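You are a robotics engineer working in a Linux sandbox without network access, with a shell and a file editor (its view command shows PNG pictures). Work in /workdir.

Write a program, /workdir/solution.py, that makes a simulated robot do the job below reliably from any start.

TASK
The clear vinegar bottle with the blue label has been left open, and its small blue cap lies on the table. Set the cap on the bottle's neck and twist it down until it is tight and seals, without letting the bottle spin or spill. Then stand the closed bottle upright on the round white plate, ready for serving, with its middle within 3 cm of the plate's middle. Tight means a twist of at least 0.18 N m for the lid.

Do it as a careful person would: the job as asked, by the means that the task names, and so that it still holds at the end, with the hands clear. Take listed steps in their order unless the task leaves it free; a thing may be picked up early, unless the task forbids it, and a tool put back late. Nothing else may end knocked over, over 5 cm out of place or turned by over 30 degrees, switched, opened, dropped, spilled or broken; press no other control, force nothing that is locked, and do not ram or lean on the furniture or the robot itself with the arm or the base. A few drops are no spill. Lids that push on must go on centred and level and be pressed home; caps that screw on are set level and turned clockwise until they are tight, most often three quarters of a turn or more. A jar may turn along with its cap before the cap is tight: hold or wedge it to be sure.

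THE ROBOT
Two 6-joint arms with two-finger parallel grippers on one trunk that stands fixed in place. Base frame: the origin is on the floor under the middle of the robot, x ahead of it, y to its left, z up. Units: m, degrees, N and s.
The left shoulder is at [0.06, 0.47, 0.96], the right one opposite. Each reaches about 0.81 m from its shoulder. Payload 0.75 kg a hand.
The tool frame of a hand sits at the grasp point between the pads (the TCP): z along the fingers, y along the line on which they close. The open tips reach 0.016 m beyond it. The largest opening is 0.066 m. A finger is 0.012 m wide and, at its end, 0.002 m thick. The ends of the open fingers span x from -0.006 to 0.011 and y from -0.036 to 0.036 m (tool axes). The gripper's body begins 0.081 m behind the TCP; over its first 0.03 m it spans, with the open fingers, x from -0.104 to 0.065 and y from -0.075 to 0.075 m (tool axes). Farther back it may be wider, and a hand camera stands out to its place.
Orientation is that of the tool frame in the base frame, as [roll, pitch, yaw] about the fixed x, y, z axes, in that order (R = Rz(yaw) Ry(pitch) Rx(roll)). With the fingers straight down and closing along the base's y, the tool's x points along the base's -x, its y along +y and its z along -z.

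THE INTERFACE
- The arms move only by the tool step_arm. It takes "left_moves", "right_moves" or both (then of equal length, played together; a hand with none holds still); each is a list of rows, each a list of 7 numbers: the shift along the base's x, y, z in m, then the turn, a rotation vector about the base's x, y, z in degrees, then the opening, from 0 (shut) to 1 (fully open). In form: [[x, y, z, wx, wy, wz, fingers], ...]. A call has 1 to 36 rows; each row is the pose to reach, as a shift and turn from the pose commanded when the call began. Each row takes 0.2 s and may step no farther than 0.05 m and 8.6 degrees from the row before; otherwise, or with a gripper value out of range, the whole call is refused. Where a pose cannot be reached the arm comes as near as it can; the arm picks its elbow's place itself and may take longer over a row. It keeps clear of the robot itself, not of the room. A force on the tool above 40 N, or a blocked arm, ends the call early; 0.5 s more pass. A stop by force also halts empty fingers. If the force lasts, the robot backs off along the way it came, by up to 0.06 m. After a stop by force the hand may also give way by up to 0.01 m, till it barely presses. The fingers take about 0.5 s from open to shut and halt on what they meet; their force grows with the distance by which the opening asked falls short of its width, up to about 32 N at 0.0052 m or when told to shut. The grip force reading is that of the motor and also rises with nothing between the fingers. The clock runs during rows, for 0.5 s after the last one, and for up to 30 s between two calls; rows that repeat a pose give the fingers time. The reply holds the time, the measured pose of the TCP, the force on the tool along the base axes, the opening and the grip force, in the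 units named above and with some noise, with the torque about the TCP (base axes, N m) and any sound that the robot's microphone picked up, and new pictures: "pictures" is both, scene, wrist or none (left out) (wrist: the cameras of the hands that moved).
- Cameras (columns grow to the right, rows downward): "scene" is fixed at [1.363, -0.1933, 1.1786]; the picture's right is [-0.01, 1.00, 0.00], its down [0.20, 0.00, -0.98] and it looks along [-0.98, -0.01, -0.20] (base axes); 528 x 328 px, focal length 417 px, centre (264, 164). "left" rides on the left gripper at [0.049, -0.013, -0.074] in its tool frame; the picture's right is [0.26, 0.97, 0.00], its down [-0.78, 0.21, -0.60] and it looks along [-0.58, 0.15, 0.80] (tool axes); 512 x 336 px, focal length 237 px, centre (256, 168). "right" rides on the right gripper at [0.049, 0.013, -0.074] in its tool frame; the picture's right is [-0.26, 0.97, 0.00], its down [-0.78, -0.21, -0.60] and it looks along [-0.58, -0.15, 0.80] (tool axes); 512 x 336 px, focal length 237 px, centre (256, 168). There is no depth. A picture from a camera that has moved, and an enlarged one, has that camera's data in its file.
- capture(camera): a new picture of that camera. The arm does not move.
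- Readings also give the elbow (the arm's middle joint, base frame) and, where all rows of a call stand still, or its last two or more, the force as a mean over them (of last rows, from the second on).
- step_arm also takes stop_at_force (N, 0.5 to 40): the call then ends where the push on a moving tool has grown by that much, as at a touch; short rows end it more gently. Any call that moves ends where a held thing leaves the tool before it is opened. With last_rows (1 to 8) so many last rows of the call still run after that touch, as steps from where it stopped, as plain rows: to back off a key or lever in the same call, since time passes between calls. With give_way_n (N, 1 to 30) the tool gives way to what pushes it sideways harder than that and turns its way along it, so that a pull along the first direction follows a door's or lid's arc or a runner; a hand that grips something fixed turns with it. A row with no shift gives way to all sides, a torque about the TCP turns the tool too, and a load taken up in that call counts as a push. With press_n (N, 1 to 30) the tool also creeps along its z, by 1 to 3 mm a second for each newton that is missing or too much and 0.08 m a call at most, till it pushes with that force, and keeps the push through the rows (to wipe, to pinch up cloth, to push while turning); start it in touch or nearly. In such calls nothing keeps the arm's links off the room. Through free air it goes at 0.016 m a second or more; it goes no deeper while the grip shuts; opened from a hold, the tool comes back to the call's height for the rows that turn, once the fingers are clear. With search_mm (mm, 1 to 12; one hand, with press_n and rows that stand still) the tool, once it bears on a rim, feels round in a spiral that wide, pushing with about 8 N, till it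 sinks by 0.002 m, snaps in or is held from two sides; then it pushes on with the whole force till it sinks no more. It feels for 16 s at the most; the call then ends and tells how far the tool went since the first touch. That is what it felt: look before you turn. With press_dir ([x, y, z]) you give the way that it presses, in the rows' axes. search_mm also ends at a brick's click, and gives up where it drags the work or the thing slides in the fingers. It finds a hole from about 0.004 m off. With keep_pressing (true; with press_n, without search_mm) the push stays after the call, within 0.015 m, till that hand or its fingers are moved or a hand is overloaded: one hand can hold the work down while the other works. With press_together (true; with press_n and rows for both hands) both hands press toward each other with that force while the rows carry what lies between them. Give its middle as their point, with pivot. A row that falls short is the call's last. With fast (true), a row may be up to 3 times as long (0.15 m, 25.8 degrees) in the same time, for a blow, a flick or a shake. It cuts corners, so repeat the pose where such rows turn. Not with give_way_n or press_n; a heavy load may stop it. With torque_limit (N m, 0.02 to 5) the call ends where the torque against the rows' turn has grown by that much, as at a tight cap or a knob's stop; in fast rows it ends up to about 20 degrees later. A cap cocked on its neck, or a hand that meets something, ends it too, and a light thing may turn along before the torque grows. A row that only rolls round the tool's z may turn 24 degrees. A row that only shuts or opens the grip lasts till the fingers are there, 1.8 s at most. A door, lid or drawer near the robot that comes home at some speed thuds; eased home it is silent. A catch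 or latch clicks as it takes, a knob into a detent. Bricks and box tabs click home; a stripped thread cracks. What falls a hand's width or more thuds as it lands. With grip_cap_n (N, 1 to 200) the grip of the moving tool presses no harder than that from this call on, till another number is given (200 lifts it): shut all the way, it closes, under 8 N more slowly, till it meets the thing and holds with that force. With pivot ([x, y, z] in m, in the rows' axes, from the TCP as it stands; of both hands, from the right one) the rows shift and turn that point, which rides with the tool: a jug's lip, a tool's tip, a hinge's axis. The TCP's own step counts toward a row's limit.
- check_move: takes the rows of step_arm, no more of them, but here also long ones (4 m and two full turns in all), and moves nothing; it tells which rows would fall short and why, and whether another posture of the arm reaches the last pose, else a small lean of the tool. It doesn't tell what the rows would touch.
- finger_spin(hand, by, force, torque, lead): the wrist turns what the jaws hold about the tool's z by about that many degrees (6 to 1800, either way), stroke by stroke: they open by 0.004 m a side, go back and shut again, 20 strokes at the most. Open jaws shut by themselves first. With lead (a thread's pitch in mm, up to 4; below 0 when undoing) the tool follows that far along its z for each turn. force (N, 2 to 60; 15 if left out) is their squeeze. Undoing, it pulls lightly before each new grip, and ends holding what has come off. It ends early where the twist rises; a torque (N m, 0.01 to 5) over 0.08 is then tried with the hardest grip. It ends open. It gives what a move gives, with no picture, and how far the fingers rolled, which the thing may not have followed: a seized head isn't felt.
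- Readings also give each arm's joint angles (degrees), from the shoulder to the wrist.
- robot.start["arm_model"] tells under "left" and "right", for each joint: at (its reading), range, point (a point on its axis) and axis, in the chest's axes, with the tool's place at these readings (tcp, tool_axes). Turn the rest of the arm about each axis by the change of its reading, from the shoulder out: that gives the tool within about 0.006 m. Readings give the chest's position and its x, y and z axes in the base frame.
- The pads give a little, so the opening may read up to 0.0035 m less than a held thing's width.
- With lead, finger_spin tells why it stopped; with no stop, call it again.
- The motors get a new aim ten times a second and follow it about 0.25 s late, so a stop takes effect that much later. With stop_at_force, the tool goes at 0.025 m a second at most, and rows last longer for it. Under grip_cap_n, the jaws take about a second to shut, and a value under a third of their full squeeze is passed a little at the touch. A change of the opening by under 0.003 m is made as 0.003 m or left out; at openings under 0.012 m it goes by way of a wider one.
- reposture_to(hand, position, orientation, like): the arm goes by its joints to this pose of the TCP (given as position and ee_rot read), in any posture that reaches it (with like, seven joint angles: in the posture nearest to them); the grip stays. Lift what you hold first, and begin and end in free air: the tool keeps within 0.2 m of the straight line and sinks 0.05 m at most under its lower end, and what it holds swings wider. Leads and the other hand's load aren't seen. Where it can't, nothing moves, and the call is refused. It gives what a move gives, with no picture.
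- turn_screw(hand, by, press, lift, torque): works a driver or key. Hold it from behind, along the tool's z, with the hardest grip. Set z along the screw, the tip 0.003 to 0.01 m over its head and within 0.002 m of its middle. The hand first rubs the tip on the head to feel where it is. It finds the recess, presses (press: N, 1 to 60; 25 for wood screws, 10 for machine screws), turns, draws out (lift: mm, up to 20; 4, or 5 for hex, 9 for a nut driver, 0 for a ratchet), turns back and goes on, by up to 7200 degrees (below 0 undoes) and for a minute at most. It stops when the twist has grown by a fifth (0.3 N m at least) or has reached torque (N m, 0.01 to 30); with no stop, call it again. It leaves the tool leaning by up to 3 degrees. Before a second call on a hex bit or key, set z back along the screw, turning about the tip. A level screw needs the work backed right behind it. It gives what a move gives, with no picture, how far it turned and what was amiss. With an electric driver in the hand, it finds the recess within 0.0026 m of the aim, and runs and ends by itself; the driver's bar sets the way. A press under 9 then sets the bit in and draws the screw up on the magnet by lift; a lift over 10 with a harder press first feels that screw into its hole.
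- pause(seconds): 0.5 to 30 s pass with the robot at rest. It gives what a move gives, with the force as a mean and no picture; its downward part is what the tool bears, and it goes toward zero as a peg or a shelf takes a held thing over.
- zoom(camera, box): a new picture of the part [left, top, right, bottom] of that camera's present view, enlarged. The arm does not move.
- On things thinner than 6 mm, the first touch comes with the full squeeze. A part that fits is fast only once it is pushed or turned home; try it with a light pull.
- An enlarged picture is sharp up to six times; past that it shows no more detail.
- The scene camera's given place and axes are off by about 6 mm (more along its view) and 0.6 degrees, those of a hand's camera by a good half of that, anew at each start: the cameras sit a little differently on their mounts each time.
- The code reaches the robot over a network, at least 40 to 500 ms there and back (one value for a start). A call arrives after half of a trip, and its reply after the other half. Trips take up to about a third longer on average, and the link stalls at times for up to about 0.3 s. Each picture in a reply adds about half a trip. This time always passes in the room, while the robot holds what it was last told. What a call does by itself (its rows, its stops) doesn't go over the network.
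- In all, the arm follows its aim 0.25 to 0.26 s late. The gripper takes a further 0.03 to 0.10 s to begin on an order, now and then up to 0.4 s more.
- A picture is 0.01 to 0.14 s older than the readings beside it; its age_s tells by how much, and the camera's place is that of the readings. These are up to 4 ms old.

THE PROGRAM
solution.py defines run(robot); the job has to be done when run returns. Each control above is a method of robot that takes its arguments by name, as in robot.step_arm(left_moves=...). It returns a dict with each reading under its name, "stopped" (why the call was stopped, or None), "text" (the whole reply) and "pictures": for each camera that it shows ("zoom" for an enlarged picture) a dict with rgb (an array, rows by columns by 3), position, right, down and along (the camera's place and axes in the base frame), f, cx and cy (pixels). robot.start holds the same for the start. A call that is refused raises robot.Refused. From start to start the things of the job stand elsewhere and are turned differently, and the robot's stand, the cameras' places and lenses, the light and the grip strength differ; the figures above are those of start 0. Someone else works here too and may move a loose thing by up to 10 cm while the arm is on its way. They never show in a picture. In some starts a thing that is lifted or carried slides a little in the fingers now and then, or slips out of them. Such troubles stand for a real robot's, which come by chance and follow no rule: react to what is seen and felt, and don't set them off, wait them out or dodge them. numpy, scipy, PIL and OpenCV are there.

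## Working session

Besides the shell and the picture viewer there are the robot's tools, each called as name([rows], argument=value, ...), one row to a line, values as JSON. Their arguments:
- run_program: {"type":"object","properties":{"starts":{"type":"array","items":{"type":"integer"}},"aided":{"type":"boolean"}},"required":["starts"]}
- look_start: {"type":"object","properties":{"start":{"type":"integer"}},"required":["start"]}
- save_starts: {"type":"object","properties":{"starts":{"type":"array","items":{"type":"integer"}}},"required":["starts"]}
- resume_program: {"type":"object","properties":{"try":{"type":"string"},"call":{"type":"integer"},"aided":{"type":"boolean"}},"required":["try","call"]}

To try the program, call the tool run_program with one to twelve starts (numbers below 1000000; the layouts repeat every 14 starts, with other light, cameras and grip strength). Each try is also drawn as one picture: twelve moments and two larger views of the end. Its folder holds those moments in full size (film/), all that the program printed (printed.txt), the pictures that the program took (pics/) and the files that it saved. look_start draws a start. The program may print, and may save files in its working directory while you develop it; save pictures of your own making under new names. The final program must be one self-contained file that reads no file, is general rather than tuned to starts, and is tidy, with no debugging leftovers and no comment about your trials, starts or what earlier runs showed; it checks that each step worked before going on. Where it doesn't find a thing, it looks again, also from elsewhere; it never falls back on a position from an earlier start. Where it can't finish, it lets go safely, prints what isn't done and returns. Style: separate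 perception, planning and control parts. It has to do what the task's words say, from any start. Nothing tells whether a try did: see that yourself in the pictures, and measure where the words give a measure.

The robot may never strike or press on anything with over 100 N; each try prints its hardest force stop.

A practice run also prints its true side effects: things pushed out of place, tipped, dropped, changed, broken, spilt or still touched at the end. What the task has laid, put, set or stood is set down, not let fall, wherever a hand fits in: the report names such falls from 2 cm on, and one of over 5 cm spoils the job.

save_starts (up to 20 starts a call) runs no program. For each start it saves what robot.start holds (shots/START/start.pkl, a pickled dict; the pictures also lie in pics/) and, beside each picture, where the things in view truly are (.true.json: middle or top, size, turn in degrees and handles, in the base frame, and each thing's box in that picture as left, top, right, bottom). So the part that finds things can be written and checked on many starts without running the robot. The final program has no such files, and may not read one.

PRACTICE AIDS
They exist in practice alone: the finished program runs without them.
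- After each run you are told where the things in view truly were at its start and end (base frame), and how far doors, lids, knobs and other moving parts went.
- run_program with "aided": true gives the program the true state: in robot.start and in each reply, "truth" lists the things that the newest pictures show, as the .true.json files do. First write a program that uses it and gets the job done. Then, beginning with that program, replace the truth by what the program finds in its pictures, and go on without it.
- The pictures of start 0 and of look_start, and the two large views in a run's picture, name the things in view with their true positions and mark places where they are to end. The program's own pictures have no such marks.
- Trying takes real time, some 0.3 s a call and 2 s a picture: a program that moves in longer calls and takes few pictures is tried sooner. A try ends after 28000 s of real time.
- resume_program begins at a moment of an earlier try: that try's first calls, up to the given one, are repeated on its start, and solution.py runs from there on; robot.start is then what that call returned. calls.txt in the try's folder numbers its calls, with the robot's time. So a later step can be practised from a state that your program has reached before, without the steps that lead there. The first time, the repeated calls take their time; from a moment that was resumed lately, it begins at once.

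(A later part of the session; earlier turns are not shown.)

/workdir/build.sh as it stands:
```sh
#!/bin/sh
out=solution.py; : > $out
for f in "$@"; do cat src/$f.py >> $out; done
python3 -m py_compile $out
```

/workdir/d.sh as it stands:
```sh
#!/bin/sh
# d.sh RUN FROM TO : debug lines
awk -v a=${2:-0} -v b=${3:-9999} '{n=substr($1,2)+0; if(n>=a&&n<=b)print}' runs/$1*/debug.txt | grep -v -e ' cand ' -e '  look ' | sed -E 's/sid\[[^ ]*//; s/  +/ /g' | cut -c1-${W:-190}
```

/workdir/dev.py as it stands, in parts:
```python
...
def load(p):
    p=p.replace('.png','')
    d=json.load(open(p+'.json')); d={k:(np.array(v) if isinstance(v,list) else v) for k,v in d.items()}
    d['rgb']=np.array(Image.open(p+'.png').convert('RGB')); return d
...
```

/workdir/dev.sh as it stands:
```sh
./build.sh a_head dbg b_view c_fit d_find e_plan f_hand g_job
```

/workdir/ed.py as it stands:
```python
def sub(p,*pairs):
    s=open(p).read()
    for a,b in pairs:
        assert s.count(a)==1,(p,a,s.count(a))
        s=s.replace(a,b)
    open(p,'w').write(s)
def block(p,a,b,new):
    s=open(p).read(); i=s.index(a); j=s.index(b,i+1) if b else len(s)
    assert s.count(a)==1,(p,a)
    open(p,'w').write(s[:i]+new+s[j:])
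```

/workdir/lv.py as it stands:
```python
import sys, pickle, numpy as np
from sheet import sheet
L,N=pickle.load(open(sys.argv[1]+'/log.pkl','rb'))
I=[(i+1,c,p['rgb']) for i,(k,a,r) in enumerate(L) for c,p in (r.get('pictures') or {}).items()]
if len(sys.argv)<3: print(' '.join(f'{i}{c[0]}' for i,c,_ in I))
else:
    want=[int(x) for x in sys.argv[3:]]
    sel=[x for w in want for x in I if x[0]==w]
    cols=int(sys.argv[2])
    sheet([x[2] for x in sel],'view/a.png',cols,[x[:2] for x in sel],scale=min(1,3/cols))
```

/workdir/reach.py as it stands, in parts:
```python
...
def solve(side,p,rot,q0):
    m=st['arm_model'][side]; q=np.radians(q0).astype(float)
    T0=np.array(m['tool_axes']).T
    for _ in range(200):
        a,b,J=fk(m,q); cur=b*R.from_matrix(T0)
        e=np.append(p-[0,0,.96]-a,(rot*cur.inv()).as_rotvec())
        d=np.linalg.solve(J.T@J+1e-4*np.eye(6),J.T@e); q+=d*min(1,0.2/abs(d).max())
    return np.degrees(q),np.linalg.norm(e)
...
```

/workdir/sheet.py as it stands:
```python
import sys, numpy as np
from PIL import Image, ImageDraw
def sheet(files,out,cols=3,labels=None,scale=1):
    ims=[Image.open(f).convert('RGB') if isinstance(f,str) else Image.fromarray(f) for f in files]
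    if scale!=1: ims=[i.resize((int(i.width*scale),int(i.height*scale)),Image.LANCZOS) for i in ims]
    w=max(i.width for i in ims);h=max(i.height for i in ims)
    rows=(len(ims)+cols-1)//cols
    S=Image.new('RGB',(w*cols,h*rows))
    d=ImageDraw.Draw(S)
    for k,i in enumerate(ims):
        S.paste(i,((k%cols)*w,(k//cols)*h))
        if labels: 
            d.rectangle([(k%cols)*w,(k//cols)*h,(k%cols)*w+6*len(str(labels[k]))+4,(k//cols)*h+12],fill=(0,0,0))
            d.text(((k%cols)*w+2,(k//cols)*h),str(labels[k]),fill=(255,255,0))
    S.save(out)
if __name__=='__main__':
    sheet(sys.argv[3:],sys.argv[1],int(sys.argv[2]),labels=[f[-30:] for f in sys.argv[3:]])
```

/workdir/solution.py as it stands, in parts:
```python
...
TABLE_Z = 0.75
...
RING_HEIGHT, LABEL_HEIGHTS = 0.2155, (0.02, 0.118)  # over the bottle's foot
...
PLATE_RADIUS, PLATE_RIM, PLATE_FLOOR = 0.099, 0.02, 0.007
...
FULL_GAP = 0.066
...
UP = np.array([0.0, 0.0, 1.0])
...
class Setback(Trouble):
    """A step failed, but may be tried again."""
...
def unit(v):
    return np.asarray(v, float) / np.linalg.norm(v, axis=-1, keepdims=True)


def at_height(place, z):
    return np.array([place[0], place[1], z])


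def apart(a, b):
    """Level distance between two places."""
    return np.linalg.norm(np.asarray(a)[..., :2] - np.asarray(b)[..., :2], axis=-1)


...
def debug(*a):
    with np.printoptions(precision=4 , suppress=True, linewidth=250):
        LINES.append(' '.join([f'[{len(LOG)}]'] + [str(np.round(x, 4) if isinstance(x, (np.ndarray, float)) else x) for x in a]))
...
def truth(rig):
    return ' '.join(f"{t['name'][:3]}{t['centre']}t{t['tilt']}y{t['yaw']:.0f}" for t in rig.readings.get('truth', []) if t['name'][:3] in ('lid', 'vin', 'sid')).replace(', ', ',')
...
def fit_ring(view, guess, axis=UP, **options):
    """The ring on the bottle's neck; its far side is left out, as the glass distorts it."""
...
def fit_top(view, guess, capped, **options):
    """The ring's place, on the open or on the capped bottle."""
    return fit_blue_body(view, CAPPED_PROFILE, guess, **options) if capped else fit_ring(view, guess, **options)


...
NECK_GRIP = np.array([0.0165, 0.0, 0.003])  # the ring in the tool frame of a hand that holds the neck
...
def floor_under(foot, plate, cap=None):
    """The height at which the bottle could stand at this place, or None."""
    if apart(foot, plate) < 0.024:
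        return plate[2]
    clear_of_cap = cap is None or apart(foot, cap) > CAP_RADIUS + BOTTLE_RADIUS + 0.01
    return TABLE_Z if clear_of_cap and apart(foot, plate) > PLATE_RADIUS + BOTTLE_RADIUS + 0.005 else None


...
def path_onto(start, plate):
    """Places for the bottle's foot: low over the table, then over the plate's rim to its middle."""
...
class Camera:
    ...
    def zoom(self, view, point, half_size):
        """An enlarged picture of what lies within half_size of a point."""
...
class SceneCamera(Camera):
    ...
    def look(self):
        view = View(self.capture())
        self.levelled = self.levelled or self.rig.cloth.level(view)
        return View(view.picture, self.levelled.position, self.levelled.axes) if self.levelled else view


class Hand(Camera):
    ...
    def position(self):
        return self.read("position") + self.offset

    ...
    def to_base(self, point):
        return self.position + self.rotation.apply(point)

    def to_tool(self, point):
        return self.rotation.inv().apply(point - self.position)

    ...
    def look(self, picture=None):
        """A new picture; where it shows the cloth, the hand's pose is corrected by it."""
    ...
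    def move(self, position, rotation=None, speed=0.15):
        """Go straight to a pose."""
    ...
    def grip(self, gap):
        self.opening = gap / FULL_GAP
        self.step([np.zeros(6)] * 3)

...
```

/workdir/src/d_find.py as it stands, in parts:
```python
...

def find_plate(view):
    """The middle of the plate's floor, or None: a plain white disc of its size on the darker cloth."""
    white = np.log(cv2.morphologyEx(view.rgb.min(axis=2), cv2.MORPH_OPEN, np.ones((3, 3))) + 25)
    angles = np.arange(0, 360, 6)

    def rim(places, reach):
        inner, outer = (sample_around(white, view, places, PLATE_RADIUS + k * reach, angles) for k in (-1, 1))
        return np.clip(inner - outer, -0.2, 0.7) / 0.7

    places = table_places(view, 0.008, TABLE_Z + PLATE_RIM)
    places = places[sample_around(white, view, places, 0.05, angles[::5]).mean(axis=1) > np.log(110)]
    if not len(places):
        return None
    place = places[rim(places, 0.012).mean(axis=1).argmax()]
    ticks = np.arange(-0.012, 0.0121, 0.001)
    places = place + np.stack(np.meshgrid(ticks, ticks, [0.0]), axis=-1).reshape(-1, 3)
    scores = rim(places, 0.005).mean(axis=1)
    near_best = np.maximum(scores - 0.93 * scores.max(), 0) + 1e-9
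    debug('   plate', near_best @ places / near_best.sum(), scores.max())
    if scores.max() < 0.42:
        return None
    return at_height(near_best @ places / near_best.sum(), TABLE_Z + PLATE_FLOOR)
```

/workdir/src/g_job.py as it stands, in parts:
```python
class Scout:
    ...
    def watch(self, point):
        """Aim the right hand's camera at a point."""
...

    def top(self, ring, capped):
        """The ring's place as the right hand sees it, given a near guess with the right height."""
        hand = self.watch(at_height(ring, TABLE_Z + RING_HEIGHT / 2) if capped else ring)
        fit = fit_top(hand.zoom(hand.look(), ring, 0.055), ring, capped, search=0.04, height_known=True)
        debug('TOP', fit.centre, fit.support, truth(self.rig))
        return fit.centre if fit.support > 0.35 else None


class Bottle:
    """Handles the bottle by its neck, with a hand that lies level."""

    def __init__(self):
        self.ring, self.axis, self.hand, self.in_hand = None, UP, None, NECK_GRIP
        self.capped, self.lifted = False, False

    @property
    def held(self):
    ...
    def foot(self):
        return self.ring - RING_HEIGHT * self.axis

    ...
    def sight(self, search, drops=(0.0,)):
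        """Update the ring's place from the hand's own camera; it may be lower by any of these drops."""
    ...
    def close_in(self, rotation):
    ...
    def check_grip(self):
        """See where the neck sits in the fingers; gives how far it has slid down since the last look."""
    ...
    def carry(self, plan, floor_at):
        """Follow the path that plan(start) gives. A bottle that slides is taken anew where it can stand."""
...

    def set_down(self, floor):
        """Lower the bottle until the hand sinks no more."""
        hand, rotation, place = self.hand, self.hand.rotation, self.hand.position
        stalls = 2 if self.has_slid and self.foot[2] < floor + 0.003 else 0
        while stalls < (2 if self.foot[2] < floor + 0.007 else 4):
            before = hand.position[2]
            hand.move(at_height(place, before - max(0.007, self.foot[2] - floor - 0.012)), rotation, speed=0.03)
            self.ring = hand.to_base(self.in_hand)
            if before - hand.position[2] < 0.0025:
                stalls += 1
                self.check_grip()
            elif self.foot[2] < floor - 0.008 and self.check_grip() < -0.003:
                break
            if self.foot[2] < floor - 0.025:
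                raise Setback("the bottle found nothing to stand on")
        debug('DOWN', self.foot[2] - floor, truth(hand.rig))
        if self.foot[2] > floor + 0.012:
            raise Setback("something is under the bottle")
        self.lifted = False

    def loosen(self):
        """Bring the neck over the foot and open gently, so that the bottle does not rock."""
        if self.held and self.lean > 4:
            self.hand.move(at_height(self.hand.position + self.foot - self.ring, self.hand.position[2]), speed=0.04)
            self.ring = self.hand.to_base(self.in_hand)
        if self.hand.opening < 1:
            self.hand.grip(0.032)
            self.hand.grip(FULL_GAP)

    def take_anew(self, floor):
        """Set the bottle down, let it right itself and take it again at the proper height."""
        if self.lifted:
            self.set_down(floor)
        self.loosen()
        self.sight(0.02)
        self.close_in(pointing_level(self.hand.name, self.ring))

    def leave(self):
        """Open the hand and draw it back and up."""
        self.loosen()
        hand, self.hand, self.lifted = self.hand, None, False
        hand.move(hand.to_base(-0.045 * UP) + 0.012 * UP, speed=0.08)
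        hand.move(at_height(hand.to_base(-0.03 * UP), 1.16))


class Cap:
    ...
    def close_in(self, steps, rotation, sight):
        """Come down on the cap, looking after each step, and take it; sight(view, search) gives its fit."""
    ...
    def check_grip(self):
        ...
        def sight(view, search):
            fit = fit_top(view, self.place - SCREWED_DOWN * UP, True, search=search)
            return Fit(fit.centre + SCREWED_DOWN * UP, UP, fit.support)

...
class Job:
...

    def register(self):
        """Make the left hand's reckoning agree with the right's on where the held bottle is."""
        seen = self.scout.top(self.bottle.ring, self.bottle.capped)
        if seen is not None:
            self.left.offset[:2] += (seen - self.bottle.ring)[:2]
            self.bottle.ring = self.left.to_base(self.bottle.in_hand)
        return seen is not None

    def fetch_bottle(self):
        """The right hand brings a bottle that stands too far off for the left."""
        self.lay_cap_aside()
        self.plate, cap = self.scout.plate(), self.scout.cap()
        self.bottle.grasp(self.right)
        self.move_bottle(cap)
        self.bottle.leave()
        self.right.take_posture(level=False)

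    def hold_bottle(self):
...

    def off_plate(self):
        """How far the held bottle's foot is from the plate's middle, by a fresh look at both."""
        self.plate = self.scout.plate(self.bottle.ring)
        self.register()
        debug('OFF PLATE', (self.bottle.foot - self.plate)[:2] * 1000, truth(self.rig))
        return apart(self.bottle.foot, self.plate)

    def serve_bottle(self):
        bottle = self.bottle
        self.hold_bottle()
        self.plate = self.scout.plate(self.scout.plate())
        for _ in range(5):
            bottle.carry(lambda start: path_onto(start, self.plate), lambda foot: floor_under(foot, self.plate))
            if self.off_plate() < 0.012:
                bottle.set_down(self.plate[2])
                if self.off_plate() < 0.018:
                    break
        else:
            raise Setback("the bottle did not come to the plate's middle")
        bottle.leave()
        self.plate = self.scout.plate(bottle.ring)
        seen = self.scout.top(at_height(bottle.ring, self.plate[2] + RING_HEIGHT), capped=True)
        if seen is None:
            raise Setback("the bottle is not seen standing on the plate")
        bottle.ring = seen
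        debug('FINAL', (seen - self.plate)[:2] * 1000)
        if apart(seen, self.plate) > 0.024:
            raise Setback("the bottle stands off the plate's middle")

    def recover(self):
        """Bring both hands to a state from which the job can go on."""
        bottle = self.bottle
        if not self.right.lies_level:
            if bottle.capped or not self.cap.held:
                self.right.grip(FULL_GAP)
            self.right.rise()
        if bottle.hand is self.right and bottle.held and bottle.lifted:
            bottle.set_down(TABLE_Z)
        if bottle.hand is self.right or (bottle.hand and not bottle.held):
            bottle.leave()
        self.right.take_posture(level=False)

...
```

```bash
cd /workdir && for s in 7 10 12 1 3; do echo == $s; grep -h -e OVER -e SCREWED -e FINAL -e 'OFF PL' -e DOWN runs/021_start$s/debug.txt | sed -E 's/(sid|vin|lid)\[[^ ]*//g; s/  +/ /g' | cut -c1-90; done | head -120
```

```text
== 7
[37] DOWN -0.0037 
[54] DOWN -0.0025 
[77] DOWN 0.0005 
[160] DOWN 0.0024 
[184] OVER [ 2.3 -2. 29.7] 0.3 0.9044 [0. 0. 0.] [1.4, 3.7, 6.7]
[187] OVER [-0.4 0.1 26.7] 0.7 0.8218 [-0.7 0.4 0.9] [1.9, 4.2, 6.6]
[190] OVER [-0.6 -0. 22. ] 1.2 0.824 [-0.5 0.1 0.5] [3.7, 6.6, 5.9]
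[193] OVER [-0.6 -0.1 20.4] 0.9 0.8338 [-0.4 0.4 0.5] [2.7, 5.0, 6.8]
[196] OVER [-0.1 0.5 14.6] 0.7 0.8 [-0.2 0.3 0.6] [5.8, 9.3, 10.8]
[219] SCREWED 259.3684 0.2791 0.0113
[236] DOWN 0.0012 
[277] OFF PLATE [12.1542 2.0196] 
[284] OFF PLATE [ 4.8533 -0.0715] 
[291] DOWN -0.0003 
[294] OFF PLATE [ 4.8862 -3.0408] 
[301] FINAL [ 4.7033 -4.9872]
== 10
[51] DOWN 0.0013 
[93] DOWN 0.0007 
[117] OVER [ 0.4 1.1 30.8] 0.2 0.9482 [0. 0. 0.] [7.8, 16.5, 3.3]
[120] OVER [-0.7 -1.1 30.9] 0.1 0.9197 [-0.2 -0.7 0.7] [8.0, 15.7, 2.4]
[123] OVER [ 0.2 -2. 30.9] 0.3 0.9382 [-0. -0.7 0.5] [5.4, 10.3, 1.4]
[126] OVER [ 0.1 -0.3 31.2] 0.5 0.9307 [-0.1 -0.3 0.7] [4.6, 11.4, 1.6]
[129] OVER [ 0.7 1. 31.2] 0.9 0.9283 [ 0. -0.9 0.6] [7.1, 14.3, 4.0]
[132] OVER [-1.1 -0.1 29.4] 0.1 0.8937 [-0.1 -0.8 0.6] [4.0, 7.5, -0.5]
[135] OVER [ 0.6 -1.1 29.6] 0.4 0.9126 [ 0.2 -0.5 0.6] [-1.0, 0.9, -4.1]
[138] OVER [ 0.7 0.2 29.9] 0.6 0.9171 [-0.8 -0.7 0.6] [1.4, 3.1, -2.7]
[141] OVER [-0.3 -1.3 26.4] 0.4 0.8567 [ 0. -0.9 0.7] [10.5, 17.3, 7.8]
[144] OVER [-0.7 -0.8 28. ] 0.5 0.9072 [ 0. -0.7 0.6] [-5.2, -6.8, -7.9]
[147] OVER [-0.4 -0.2 24.5] 0.8 0.8519 [-0. -1.1 0.6] [7.1, 14.6, 6.1]
[150] OVER [-0.2 0.1 22.9] 1.1 0.8886 [ 0.3 -1. 0.6] [8.0, 12.8, 5.4]
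[153] OVER [-0.3 0. 18.9] 1.3 0.8619 [ 0.1 -1. 0.5] [8.4, 14.9, 5.1]
[178] SCREWED 267.2992 0.2881 0.0115
[217] OFF PLATE [3.4731 4.038 ] 
[225] DOWN -0.0079 
[228] OFF PLATE [3.3701 2.2552] 
[235] FINAL [ 37.8078 -12.0378]
[263] OFF PLATE [ 8.7288 14.4186] 
[270] OFF PLATE [2.3428 6.788 ] 
[277] DOWN -0.0006 
[280] OFF PLATE [ 0.3563 -2.0766] 
[287] FINAL [ 0.0491 -4.055 ]
== 12
[83] DOWN 0.003 
[108] OVER [ 0.4 -1.7 29.7] 0.4 0.9527 [0. 0. 0.] [1.5, 2.9, 7.3]
[111] OVER [ 0.3 0.4 28.5] 0.4 0.9478 [-0.9 1.2 1.2] [2.6, 3.0, 6.6]
[114] OVER [-1.2 0.4 25. ] 0.1 0.9324 [-1.3 0.9 1. ] [2.6, 3.6, 6.3]
[117] OVER [ 0.9 -0.1 26.5] 0.3 0.8724 [-1.1 1.2 0.6] [-8.2, -12.6, -6.7]
[120] OVER [ 0.1 -0.2 23. ] 0.0 0.8775 [-1.3 1.1 0.8] [2.6, 3.3, 7.3]
[123] OVER [-0.2 -0.1 20.6] 0.3 0.9166 [-1.1 1.1 1. ] [1.9, 5.5, 6.2]
[126] OVER [-0.3 -0.1 17.5] 0.5 0.8769 [-1.3 1.2 1. ] [2.3, 4.3, 6.4]
[152] SCREWED 272.9119 0.2904 0.0117
[187] OFF PLATE [3.9651 0.2326] 
[194] DOWN 0.0005 
[197] OFF PLATE [6.2768 2.6813] 
[204] FINAL [ 6.5106 -0.9942]
== 1
[73] DOWN 0.0015 
[95] OVER [ 1.6 0.5 31. ] 0.2 0.9178 [0. 0. 0.] [0.7, 2.3, 7.2]
[98] OVER [-0.3 -0.8 28.4] 1.0 0.9202 [-1.1 -0.5 0.5] [-5.1, -5.1, -0.7]
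[101] OVER [ 0.5 0.5 26.3] 0.4 0.9 [-0.9 -0.3 0.6] [1.2, 1.8, 5.7]
[104] OVER [ 0.2 0. 22.6] 0.5 0.8388 [-0.9 -0.6 0.8] [2.7, 4.1, 6.3]
[107] OVER [-0. 0.5 19.8] 0.4 0.8369 [-1.2 -0.4 0.7] [2.0, 2.4, 7.2]
[110] OVER [ 0.2 0.3 17.8] 0.1 0.8507 [-1.1 -0.8 0.3] [1.9, 2.5, 5.9]
[136] SCREWED 261.5969 0.2726 0.0115
[177] OFF PLATE [8.0638 6.2027] 
[184] DOWN -0.001 
[187] OFF PLATE [8.7144 2.0278] 
[194] FINAL [ 5.3501 -7.609 ]
== 3
[69] DOWN 0.0009 
[92] OVER [-1.7 -0.6 30.8] 0.2 0.9073 [0. 0. 0.] [0.6, 1.6, 4.8]
[95] OVER [ 0.1 -0.7 30.2] 0.2 0.8926 [0.5 0.2 0.2] [0.3, 1.5, 5.2]
[98] OVER [-1.8 -1.2 26.3] 0.4 0.8096 [0.8 0.2 0.2] [4.8, 6.0, 10.7]
[101] OVER [ 1. 0.1 28.1] 0.7 0.9231 [ 0.7 -0.2 0. ] [-4.3, -4.6, -0.1]
[104] OVER [-0.3 0.5 28.1] 0.4 0.9571 [ 0.7 -0.2 0.1] [-3.8, -5.8, -2.8]
[107] OVER [-0.5 -0.2 23. ] 0.3 0.9226 [0.6 0.1 0.2] [2.9, 7.4, 6.0]
[110] OVER [-0.3 -0.1 21.7] 0.4 0.857 [0.6 0.2 0.3] [2.1, 2.5, 6.0]
[113] OVER [-0.5 -0.3 18.2] 0.2 0.8906 [0.5 0.5 0.4] [2.6, 5.6, 6.3]
[139] SCREWED 265.2962 0.2931 0.0117
[156] DOWN 0.0016 
[175] DOWN 0.0016 
[196] DOWN 0.0016 
[226] OFF PLATE [27.7907 0.2802] 
[233] OFF PLATE [10.2789 -4.4598] 
[240] DOWN -0.0025 
[243] OFF PLATE [10.1712 -8.6239] 
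[250] FINAL [ 2.0081 -13.8743]
```

```bash
cd /workdir && python3 lv.py runs/021_start2 3 173 175 181 185 192 199; W=200 ./d.sh 021_start10 214 250; python3 - <<'E'
import pickle
L,N=pickle.load(open('runs/021_start2/log.pkl','rb'))
for i in range(180,189):
    k,a,r=L[i]; print(i+1,k,r.get('left_finger_gap'),r.get('left_position'),r.get('left_contact_force'),[l for l in r['text'].split('\n') if 'ound' in l])
E
```

```text
[214] ring [0.3368 0.3307 1. ] [-0.9 -1.3] 0.7197 [14.1 0.4 0.6] 0.0236 vin[0.372,0.324,0.911]t1y-34 lid[0.369,0.323,1.022]t1y-58
[215] plate [0.3367 0.3315 0.77 ] 0.8357523
[215] FOUND plate right [0.3367 0.3315 0.757 ] vin[0.372,0.324,0.911]t1y-34 lid[0.369,0.323,1.022]t1y-58
[217] TOP [0.3841 0.352 1. ] 0.274 vin[0.372,0.324,0.911]t1y-34 lid[0.369,0.323,1.022]t1y-58
[217] OFF PLATE [3.4731 4.038 ] vin[0.372,0.324,0.911]t1y-34 lid[0.369,0.323,1.022]t1y-58
[218] move left [0.3361 0.331 0.9703] err [0.3 2.3 0.3] [-0.3 -0. -0.4] [0.0, -3.2, 2.3] [57.9, 10.4, 0.0, 141.9, -89.9, 87.1, -28.1]
[219] move left [0.3361 0.331 0.9636] err [-0.1 1.4 0.4] [-0.3 -0.2 -0.2] [-0.2, 3.6, 1.1] [58.1, 11.8, 0.0, 141.9, -89.9, 87.0, -26.9]
[220] move left [0.3361 0.331 0.957 ] err [-0.6 0.4 -1.7] [ 0. -0.1 -0.1] [-1.6, 3.6, 1.3] [58.2, 13.8, 0.0, 141.9, -89.9, 87.0, -24.5]
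[221] move left [0.3361 0.331 0.9483] err [ 0.2 -0.2 2.1] [0.1 0.2 0.1] [-3.6, 1.8, 4.2] [58.2, 15.0, 0.0, 141.9, -90.3, 87.0, -23.1]
[222] move left [0.3361 0.331 0.9434] err [ 1. -0.8 6.9] [-0.3 1. 0.3] [-1.4, 3.2, 16.2] [58.1, 15.7, 0.0, 141.9, -91.0, 87.8, -22.3]
[223] ring [0.3377 0.3299 0.9646] [-0.7 -1.1] 0.7676 [14.2 0.4 0.8] 0.0236 vin[0.372,0.321,0.873]t0y-34 lid[0.371,0.321,0.984]t0y-59
[224] move left [0.3361 0.331 0.9433] err [ 1.1 -0.9 6.9] [-0.2 1.3 0.3] [-0.2, 1.8, 22.8] [58.1, 16.0, 0.0, 141.9, -91.1, 88.0, -21.9]
[225] ring [0.3377 0.3298 0.9645] [-0.7 -1.2] 0.7833 [14.3 0.5 0.8] 0.0236 vin[0.372,0.321,0.873]t0y-34 lid[0.371,0.321,0.984]t0y-59
[225] DOWN -0.0079 vin[0.372,0.321,0.873]t0y-34 lid[0.371,0.321,0.984]t0y-59
[226] plate [0.3371 0.3319 0.77 ] 0.7879513
[226] FOUND plate right [0.3371 0.3319 0.757 ] vin[0.372,0.321,0.873]t0y-34 lid[0.371,0.321,0.984]t0y-59
[228] TOP [0.3821 0.3383 0.9645] 0.2261 vin[0.372,0.321,0.873]t0y-34 lid[0.371,0.321,0.984]t0y-59
[228] OFF PLATE [3.3701 2.2552] vin[0.372,0.321,0.873]t0y-34 lid[0.371,0.321,0.984]t0y-59
[231] move left [0.2943 0.3137 0.9512] err [ 0.6 -1.2 3.2] [0. 0. 0.] [6.0, -7.6, -11.1] [68.4, 13.6, 0.0, 142.2, -80.4, 90.9, -23.3]
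[232] move left [0.2674 0.3004 1.16 ] err [ 3.6 -4.8 -1.7] [0. 0. 0.] [2.2, -0.5, -8.6] [74.7, -15.6, 0.0, 124.7, -82.1, 103.7, -69.1]
[233] plate [0.3373 0.3321 0.77 ] 0.86825675
[233] FOUND plate right [0.3373 0.3321 0.757 ] vin[0.373,0.322,0.873]t0y-34 lid[0.373,0.322,0.984]t0y-59
[235] TOP [0.3751 0.32 0.9725] 0.7065 vin[0.373,0.322,0.873]t0y-34 lid[0.373,0.322,0.984]t0y-59
[235] FINAL [ 37.8078 -12.0378]
[235] SETBACK the bottle stands off the plate's middle
[238] move left [0.219 0.273 1.056] err [-1.8 -4.2 -0.3] [ 0.4 0.3 -0.1] [0.1, -2.9, 5.1] [89.1, -5.0, 0.0, 136.9, -72.2, 105.1, -45.7]
[239] ring [0.3458 0.3228 0.9712] [0. 0.] 0.8087 [-101.9 -16. 135.3] 0.0657 vin[0.373,0.322,0.873]t0y-34 lid[0.373,0.322,0.984]t0y-59
[240] move left [0.2185 0.2844 0.996 ] err [ 0.7 0.2 -1.4] [ 0. -0. -0.2] [-0.6, -4.0, 5.7] [88.7, 4.7, 0.0, 144.3, -68.7, 97.0, -31.3]
[241] ring [0.3425 0.3259 0.9721] [0. 0.] 0.8595 [-15.4 -6.4 130.3] 0.0657 vin[0.373,0.322,0.873]t0y-34 lid[0.373,0.322,0.984]t0y-59
[242] move left [0.2582 0.3006 0.986 ] err [0.7 0.5 0.3] [-0.8 -0. 0.4] [-1.0, -4.1, 7.8] [78.6, 5.7, 0.0, 146.6, -77.5, 92.9, -29.4]
[243] ring [0.3424 0.328 0.9721] [0. 0.] 0.8733 [-13.6 -2.4 87.7] 0.0657 vin[0.373,0.322,0.873]t0y-34 lid[0.373,0.322,0.984]t0y-59
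[244] move left [0.3012 0.3156 0.968 ] err [-1. 0.4 -0.1] [-0.9 0.1 0. ] [-2.0, -1.2, 6.3] [67.4, 10.2, 0.0, 146.9, -87.1, 88.1, -24.6]
[245] ring [0.3409 0.33 0.972 ] [0. 0.] 0.8316 [ 5.8 -1.9 43. ] 0.0657 vin[0.373,0.322,0.873]t0y-34 lid[0.373,0.322,0.984]t0y-59
[246] move left [0.338 0.3292 0.9555] err [-0.4 -0.6 -0.3] [-0.7 -0.3 -0.1] [-6.5, 5.6, 5.0] [57.8, 13.7, 0.0, 145.5, -96.0, 84.7, -22.0]
[247] ring [0.3402 0.3314 0.9717] [0. 0.] 0.7234 [17.4 -2.1 3.3] 0.0657 vin[0.373,0.322,0.873]t0y-34 lid[0.373,0.322,0.984]t0y-59
[250] ring [0.3415 0.3291 0.9718] [-0.5 -0.4] 0.6801 [17.9 0.2 3.4] 0.0248 vin[0.373,0.32,0.873]t1y-35 lid[0.373,0.319,0.984]t1y-60
181 capture None None None []
182 step_arm 0.023 [0.335, -0.0572, 0.9538] [8.6, -16.6, -12.2] []
183 step_arm 0.032 [0.3327, -0.0577, 0.9537] [6.1, -14.1, -11.6] []
184 step_arm 0.0659 [0.3322, -0.0577, 0.9534] [3.2, -11.8, -13.4] []
185 capture None None None []
186 step_arm 0.0655 [0.3322, -0.0573, 0.9533] [2.9, -10.7, -12.5] []
187 step_arm 0.0659 [0.3057, -0.0214, 0.9613] [7.6, -16.4, -16.7] []
188 step_arm 0.0659 [0.2894, -0.0059, 1.1518] [0.6, -3.2, -16.5] []
189 step_arm 0.0659 [0.2892, -0.0062, 1.1532] [1.2, -3.3, -15.2] []
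```

View /workdir/view/a.png

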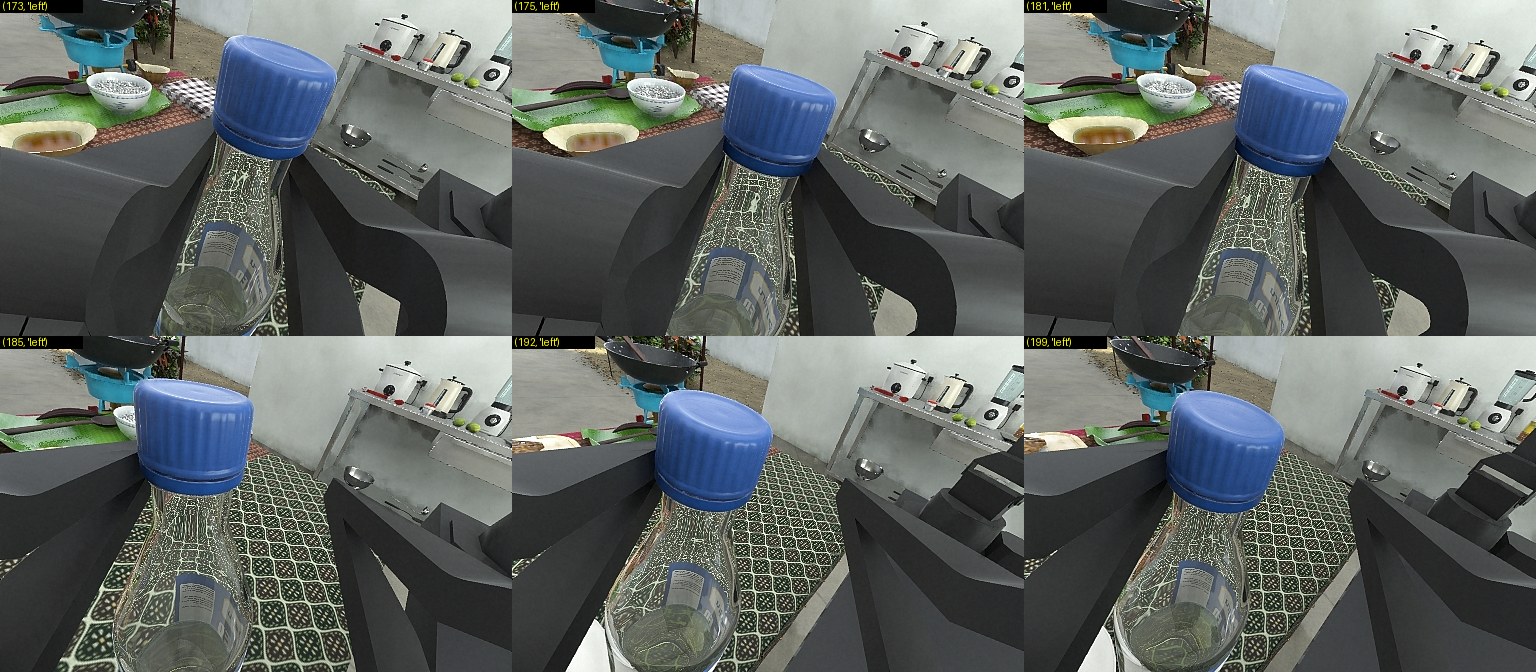

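```bash
cd /workdir && python3 lv.py runs/021_start10 3 215 217 228 235 263 270; grep -h TOP runs/021_*/debug.txt | sed -E 's/(sid|lid)\[[^ ]*//g; s/  +/ /g' | cut -c1-90
```

```text
[29] TOP [0.3791 0.0037 0.9659] 0.9333 vin[0.375,0.007,0.867]t0y138 
[85] TOP [ 0.3352 -0.1182 0.9659] 0.7593 vin[0.332,-0.114,0.867]t0y128 
[177] TOP [0.4107 0.303 0.9991] 0.5773 vin[0.405,0.296,0.902]t2y-172 
[187] TOP [0.4091 0.2973 0.9714] 0.6108 vin[0.405,0.295,0.873]t2y-172 
[194] TOP [0.4118 0.2893 0.9725] 0.5969 vin[0.407,0.292,0.873]t0y-172 
[30] TOP [ 0.3116 -0.0456 0.9657] 0.9006 vin[0.309,-0.044,0.867]t0y-105 
[54] TOP [ 0.2824 -0.0201 0.9667] 0.8429 vin[0.28,-0.02,0.867]t1y-108 
[106] TOP [ 0.2866 -0.0813 0.9658] 0.4763 vin[0.283,-0.079,0.867]t0y-110 
[217] TOP [0.3841 0.352 1. ] 0.274 vin[0.372,0.324,0.911]t1y-34 
[228] TOP [0.3821 0.3383 0.9645] 0.2261 vin[0.372,0.321,0.873]t0y-34 
[235] TOP [0.3751 0.32 0.9725] 0.7065 vin[0.373,0.322,0.873]t0y-34 
[252] TOP [0.3771 0.3195 0.9718] 0.8612 vin[0.373,0.32,0.873]t1y-35 
[263] TOP [0.3404 0.3413 1.0019] 0.4784 vin[0.338,0.337,0.905]t2y-29 
[270] TOP [0.3361 0.3341 1.0005] 0.4309 vin[0.333,0.328,0.904]t2y-29 
[280] TOP [0.3354 0.3258 0.9719] 0.7662 vin[0.333,0.327,0.873]t1y-30 
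[287] TOP [0.3367 0.3278 0.9725] 0.6907 vin[0.334,0.329,0.873]t0y-30 
[32] TOP [0.3921 0.0119 0.9667] 0.8768 vin[0.392,0.006,0.867]t0y-66 
[98] TOP [ 0.308 -0.123 0.9659] 0.5076 vin[0.305,-0.128,0.867]t0y-81 
[187] TOP [0.3012 0.1943 1.0035] 0.4213 vin[0.307,0.184,0.904]t3y-46 
[197] TOP [0.3019 0.1918 0.9728] 0.5376 vin[0.307,0.183,0.873]t3y-47 
[204] TOP [0.3118 0.1905 0.9725] 0.6581 vin[0.312,0.183,0.873]t0y-47 
[30] TOP [ 0.4279 -0.0021 0.9662] 0.8826 vin[0.425,-0.003,0.867]t0y-37 
[93] TOP [ 0.3275 -0.1143 0.9656] 0.7103 vin[0.323,-0.115,0.867]t0y-51 
[30] TOP [ 0.322 -0.0521 0.966 ] 0.915 vin[0.317,-0.046,0.867]t0y156 
[81] TOP [ 0.2952 -0.1039 0.966 ] 0.6678 vin[0.29,-0.098,0.867]t0y151 
[226] TOP [0.3405 0.2055 1.0033] 0.5915 vin[0.333,0.203,0.907]t2y-164 
[233] TOP [0.3257 0.1994 1.0035] 0.5351 vin[0.318,0.196,0.907]t2y-165 
[243] TOP [0.3263 0.1952 0.9697] 0.5179 vin[0.319,0.194,0.873]t2y-166 
[250] TOP [0.3278 0.1854 0.9725] 0.5422 vin[0.321,0.192,0.873]t0y-166 
[109] TOP [ 0.431 -0.0098 0.9673] 0.8806 vin[0.434,-0.014,0.867]t0y43 
[174] TOP [ 0.3317 -0.1137 0.9656] 0.6761 vin[0.333,-0.119,0.867]t0y32 
[277] TOP [0.3523 0.2554 1.0009] 0.6264 vin[0.359,0.246,0.902]t2y90 
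[284] TOP [0.3439 0.2534 0.9996] 0.5947 vin[0.35,0.244,0.901]t2y89 
[294] TOP [0.3456 0.2504 0.9722] 0.5422 vin[0.35,0.243,0.873]t1y90 
[301] TOP [0.348 0.2485 0.9725] 0.5629 vin[0.352,0.242,0.873]t0y90 
```

View /workdir/view/a.png

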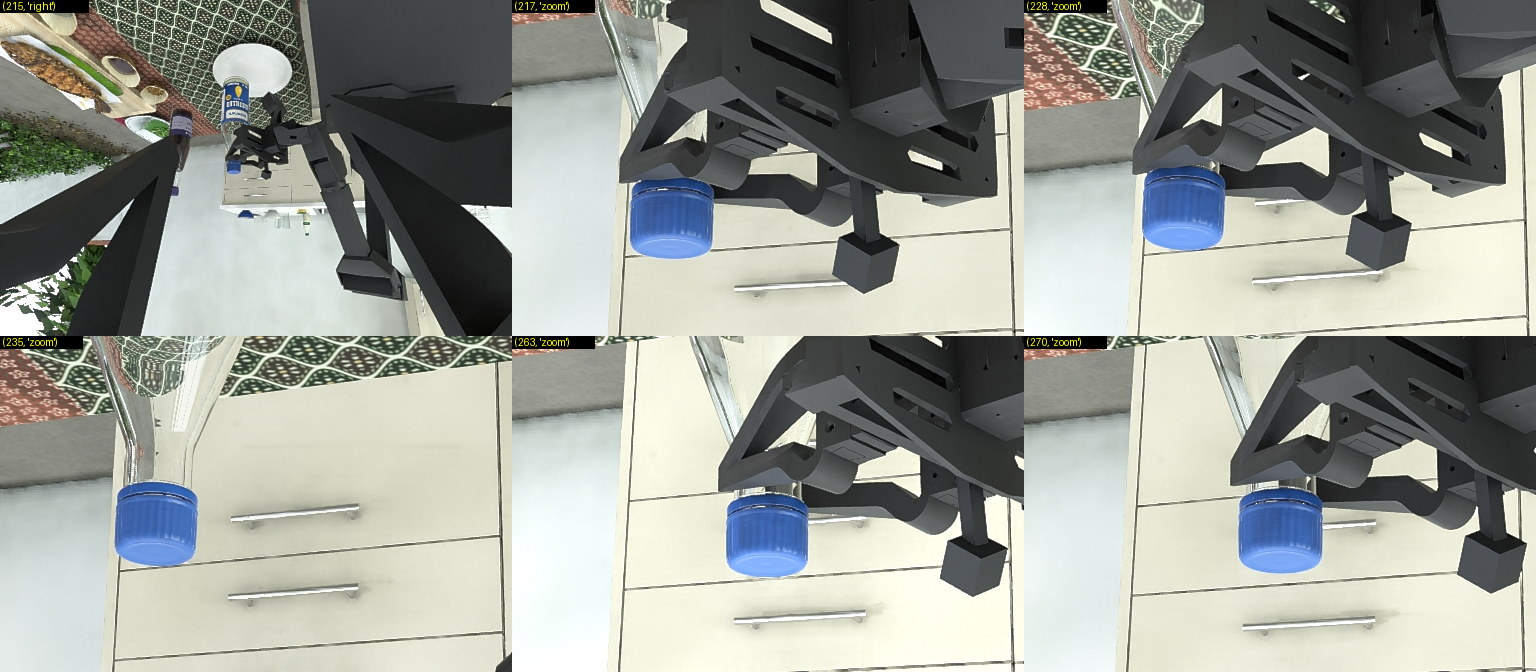

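```bash
cd /workdir && python3 - <<'E'
from ed import *
sub('src/d_find.py',('''def find_plate(view):''','''def crossing(sightings):
    """Where the sight lines cross, each given as a camera's place and a place seen; their bearings count most."""
    weights = []
    for eye, place in sightings:
        across = unit(np.cross(UP, place - eye))
        upward = unit(np.cross(place - eye, across))
        weights.append(np.outer(across, across) + 0.05 * np.outer(upward, upward) + 0.001 * np.eye(3))
    return np.linalg.solve(sum(weights), sum(weight @ place for weight, (_, place) in zip(weights, sightings)))


def find_plate(view):'''))
block('src/g_job.py','    def top(self, ring, capped):','class Bottle:','''    def standing_ring(self, guess):
        """The ring of the open bottle on the table as the right hand sees it, or None."""
        hand = self.watch(guess)
        fit = fit_ring(hand.zoom(hand.look(), guess, 0.055), guess, search=0.04, height_known=True)
        debug('TOP', fit.centre, fit.support, truth(self.rig))
        return fit.centre if fit.support > 0.35 else None

    def top_and_plate(self, guess):
        """The ring of the capped bottle (or None) and the plate, each from two sides."""
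        tops, plates = [], []
        for camera in (self.watch(at_height(guess, TABLE_Z + RING_HEIGHT / 2)), self.rig.scene):
            view = camera.look()
            fit, plate = fit_top(camera.zoom(view, guess, 0.07), guess, True, search=0.055), find_plate(view)
            debug('  top', camera.name, fit.centre, fit.support)
            tops += [(view.position, fit.centre)] * (fit.support > 0.35)
            plates += [(view.position, plate)] * (plate is not None)
        debug('TOPS', crossing(tops) if tops else None, crossing(plates) if plates else None, truth(self.rig))
        return (crossing(tops) if len(tops) == 2 else None,
                at_height(crossing(plates), TABLE_Z + PLATE_FLOOR) if plates else self.plate())


''')
block('src/g_job.py','    def set_down(self, floor):','    def take_anew(','''    def set_down(self, floor):
        """Lower the bottle until the hand sinks no more."""
        hand, rotation, place = self.hand, self.hand.rotation, self.hand.position
        stalls = 1 if self.has_slid and self.foot[2] < floor + 0.003 else 0
        while stalls < (2 if self.foot[2] < floor + 0.007 else 4):
            before = hand.position[2]
            hand.move(at_height(place, before - max(0.007, self.foot[2] - floor - 0.012)), rotation, speed=0.03)
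            self.ring = hand.to_base(self.in_hand)
            stalls = stalls + 1 if before - hand.position[2] < 0.0025 else 0
            if (stalls or self.foot[2] < floor - 0.008) and self.check_grip() < -0.003:
                break
            if self.foot[2] < floor - 0.025:
                raise Setback("the bottle found nothing to stand on")
        debug('DOWN', self.foot[2] - floor, truth(hand.rig))
        if self.foot[2] > floor + 0.012:
            raise Setback("something is under the bottle")
        self.lifted = False

    def loosen(self):
        """Let the standing bottle go gently, so that it does not rock, and see that it stays between the fingers."""
        hand = self.hand
        if self.lean > 4:
            hand.move(at_height(hand.position + self.foot - self.ring, hand.position[2]), speed=0.04)
            self.ring = hand.to_base(self.in_hand)
        hand.grip(0.032)
        if self.has_slid:  # a fingertip may have got under the cap's skirt
            hand.move(self.ring - hand.rotation.apply(NECK_GRIP), speed=0.04)
        hand.grip(FULL_GAP)
        self.sight(0.03)
        for _ in range(3):
            if abs(hand.to_tool(self.ring)[1]) < 0.016:
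                return
            hand.move(hand.position - 0.008 * UP, speed=0.04)
            self.sight(0.03)

''')
sub('src/g_job.py',
('''        self.loosen()
        self.sight(0.02)
        self.close_in(''','''        self.loosen()
        self.close_in('''),
('''        """Open the hand and draw it back and up."""
        self.loosen()
        hand, self.hand, self.lifted = self.hand, None, False
''','''        """Open the hand and draw it back and up."""
        if self.held:
            self.loosen()
        hand, self.hand, self.lifted = self.hand, None, False
        hand.grip(FULL_GAP)
'''))
block('src/g_job.py','    def register(self):','    def fetch_bottle(self):','''    def register(self):
        """Make the left hand's reckoning of where the held bottle is agree with the other cameras."""
        bottle = self.bottle
        if bottle.capped:
            seen, self.plate = self.scout.top_and_plate(bottle.ring)
        else:
            seen = self.scout.standing_ring(bottle.ring)
        if seen is not None:
            self.left.offset += seen - bottle.ring
            bottle.ring = self.left.to_base(bottle.in_hand)

''')
block('src/g_job.py','    def off_plate(self):','    def recover(self):','''    def serve_bottle(self):
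        """Carry the bottle to the plate in stages, looking at both after each, and stand it there."""
        bottle = self.bottle
        self.hold_bottle()
        for _ in range(12):
            self.register()
            miss = apart(bottle.foot, self.plate)
            debug('OFF PLATE', (bottle.foot - self.plate)[:2] * 1000)
            if miss < 0.016 and not bottle.lifted:
                break
            if miss < 0.011:
                bottle.set_down(self.plate[2])
            else:
                bottle.carry(lambda start: path_onto(start, self.plate)[:5], lambda foot: floor_under(foot, self.plate))
        else:
            raise Setback("the bottle did not come to the plate's middle")
        bottle.leave()
        seen, self.plate = self.scout.top_and_plate(bottle.ring)
        if seen is None or abs(seen[2] - self.plate[2] - RING_HEIGHT) > 0.012:
            raise Setback("the bottle is not seen standing on the plate")
        bottle.ring = seen
        debug('FINAL', (seen - self.plate) * 1000)
        if apart(seen, self.plate) > 0.022:
            raise Setback("the bottle stands off the plate's middle")

''')
E
./dev.sh; grep -n "scout.top" solution.py
```

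```text
1280:            seen, self.plate = self.scout.top_and_plate(bottle.ring)
1361:        seen, self.plate = self.scout.top_and_plate(bottle.ring)
```

run_program(starts=[2,10,3,6,8,9,11,13], aided=true)

```text
start 2: the program ran to its end; ended at 421 s after 309 calls; force stops 0; side effects: none; picture: runs/022_start2/film.png
truly, at the start (base frame, m): vinegar bottle middle [0.425, -0.003, 0.866], turned -37.0 degrees; side plate middle [0.366, 0.193, 0.76], turned 160.0 degrees; lid middle [0.39, -0.2, 0.759], turned -90.0 degrees
truly, at the end (base frame, m): vinegar bottle middle [0.375, 0.191, 0.873], turned -11.0 degrees; side plate middle [0.366, 0.193, 0.76], turned 160.0 degrees; lid middle [0.375, 0.191, 0.984], turned -120.0 degrees; cap middle [0.637, 0.421, 1.034], turned -90.0 degrees
Done: the cap is tight and the bottle stands on the plate.

start 10: the program ran to its end; ended at 236 s after 243 calls; force stops 0; side effects: none; picture: runs/022_start10/film.png
truly, at the start (base frame, m): vinegar bottle middle [0.309, -0.043, 0.866], turned -105.0 degrees; side plate middle [0.334, 0.332, 0.76], turned -148.0 degrees; lid middle [0.39, -0.15, 0.759], turned -90.0 degrees
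truly, at the end (base frame, m): vinegar bottle middle [0.342, 0.324, 0.873], turned -29.0 degrees; side plate middle [0.334, 0.332, 0.76], turned -148.0 degrees; lid middle [0.342, 0.324, 0.984], turned -55.0 degrees; cap middle [0.637, 0.471, 1.034], turned -90.0 degrees
Done: the cap is tight and the bottle stands on the plate.

start 3: the program ran to its end; ended at 228 s after 221 calls; force stops 0; side effects: none; picture: runs/022_start3/film.png
truly, at the start (base frame, m): vinegar bottle middle [0.317, -0.046, 0.866], turned 156.0 degrees; side plate middle [0.318, 0.205, 0.76], turned 99.0 degrees; lid middle [0.39, -0.2, 0.759], turned -90.0 degrees
truly, at the end (base frame, m): vinegar bottle middle [0.317, 0.199, 0.873], turned -161.0 degrees; side plate middle [0.318, 0.205, 0.76], turned 99.0 degrees; lid middle [0.317, 0.199, 0.984], turned -107.0 degrees
Done: the cap is tight and the bottle stands on the plate.

start 6: the program ran to its end; ended at 264 s after 211 calls; force stops 0; side effects: none; picture: runs/022_start6/film.png
truly, at the start (base frame, m): vinegar bottle middle [0.293, 0.005, 0.866], turned 153.0 degrees; side plate middle [0.384, 0.265, 0.76], turned -18.0 degrees; lid middle [0.39, -0.15, 0.759], turned -90.0 degrees
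truly, at the end (base frame, m): vinegar bottle middle [0.391, 0.266, 0.873], turned -154.0 degrees; side plate middle [0.384, 0.265, 0.76], turned -18.0 degrees; lid middle [0.391, 0.266, 0.984], turned -88.0 degrees; cap middle [0.637, 0.471, 1.034], turned -90.0 degrees
Done: the cap is tight and the bottle stands on the plate.

start 8: the program ran to its end; ended at 311 s after 300 calls; force stops 0; side effects: none; picture: runs/022_start8/film.png
truly, at the start (base frame, m): vinegar bottle middle [0.48, -0.032, 0.866], turned 97.0 degrees; side plate middle [0.422, 0.155, 0.76], turned 12.0 degrees; lid middle [0.39, -0.15, 0.759], turned -90.0 degrees
truly, at the end (base frame, m): vinegar bottle middle [0.428, 0.154, 0.873], turned 109.0 degrees; side plate middle [0.422, 0.155, 0.76], turned 12.0 degrees; lid middle [0.428, 0.154, 0.984], turned -117.0 degrees; cap middle [0.637, 0.471, 1.034], turned -90.0 degrees
Done: the cap is tight and the bottle stands on the plate.

start 9: the program ran to its end; ended at 272 s after 265 calls; force stops 0; side effects: none; picture: runs/022_start9/film.png
truly, at the start (base frame, m): vinegar bottle middle [0.479, 0.032, 0.866], turned -158.0 degrees; side plate middle [0.35, 0.226, 0.76], turned 127.0 degrees; lid middle [0.39, -0.15, 0.759], turned -90.0 degrees
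truly, at the end (base frame, m): vinegar bottle middle [0.359, 0.218, 0.873], turned -130.0 degrees; side plate middle [0.35, 0.226, 0.76], turned 127.0 degrees; lid middle [0.359, 0.218, 0.984], turned -78.0 degrees
Trying again: the bottle's neck is not where it was.
Done: the cap is tight and the bottle stands on the plate.

start 11: the program ran to its end; ended at 301 s after 269 calls; force stops 0; side effects: none; picture: runs/022_start11/film.png
truly, at the start (base frame, m): vinegar bottle middle [0.506, 0.01, 0.866], turned -72.0 degrees; side plate middle [0.401, 0.219, 0.76], turned -61.0 degrees; lid middle [0.39, -0.1, 0.759], turned -90.0 degrees
truly, at the end (base frame, m): vinegar bottle middle [0.407, 0.214, 0.873], turned -50.0 degrees; side plate middle [0.401, 0.219, 0.76], turned -61.0 degrees; lid middle [0.407, 0.214, 0.984], turned -97.0 degrees; cap middle [0.637, 0.521, 1.034], turned -90.0 degrees
Done: the cap is tight and the bottle stands on the plate.

start 13: the program ran to its end; ended at 282 s after 283 calls; force stops 0; side effects: none; picture: runs/022_start13/film.png
truly, at the start (base frame, m): vinegar bottle middle [0.404, 0.036, 0.866], turned -3.0 degrees; side plate middle [0.309, 0.237, 0.76], turned -10.0 degrees; lid middle [0.39, -0.1, 0.759], turned -90.0 degrees; cap middle [0.637, 0.521, 1.034], turned -90.0 degrees; tamarind cup middle [0.633, 0.262, 0.772], turned -104.0 degrees; water cup middle [0.618, 0.097, 0.774], turned -122.0 degrees; garlic cup middle [0.625, 0.37, 0.77], turned 28.0 degrees
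truly, at the end (base frame, m): vinegar bottle middle [0.31, 0.24, 0.873], turned 31.0 degrees; side plate middle [0.309, 0.237, 0.76], turned -10.0 degrees; lid middle [0.31, 0.24, 0.984], turned -93.0 degrees
Trying again: the bottle's neck is not where it was.
Done: the cap is tight and the bottle stands on the plate.
```

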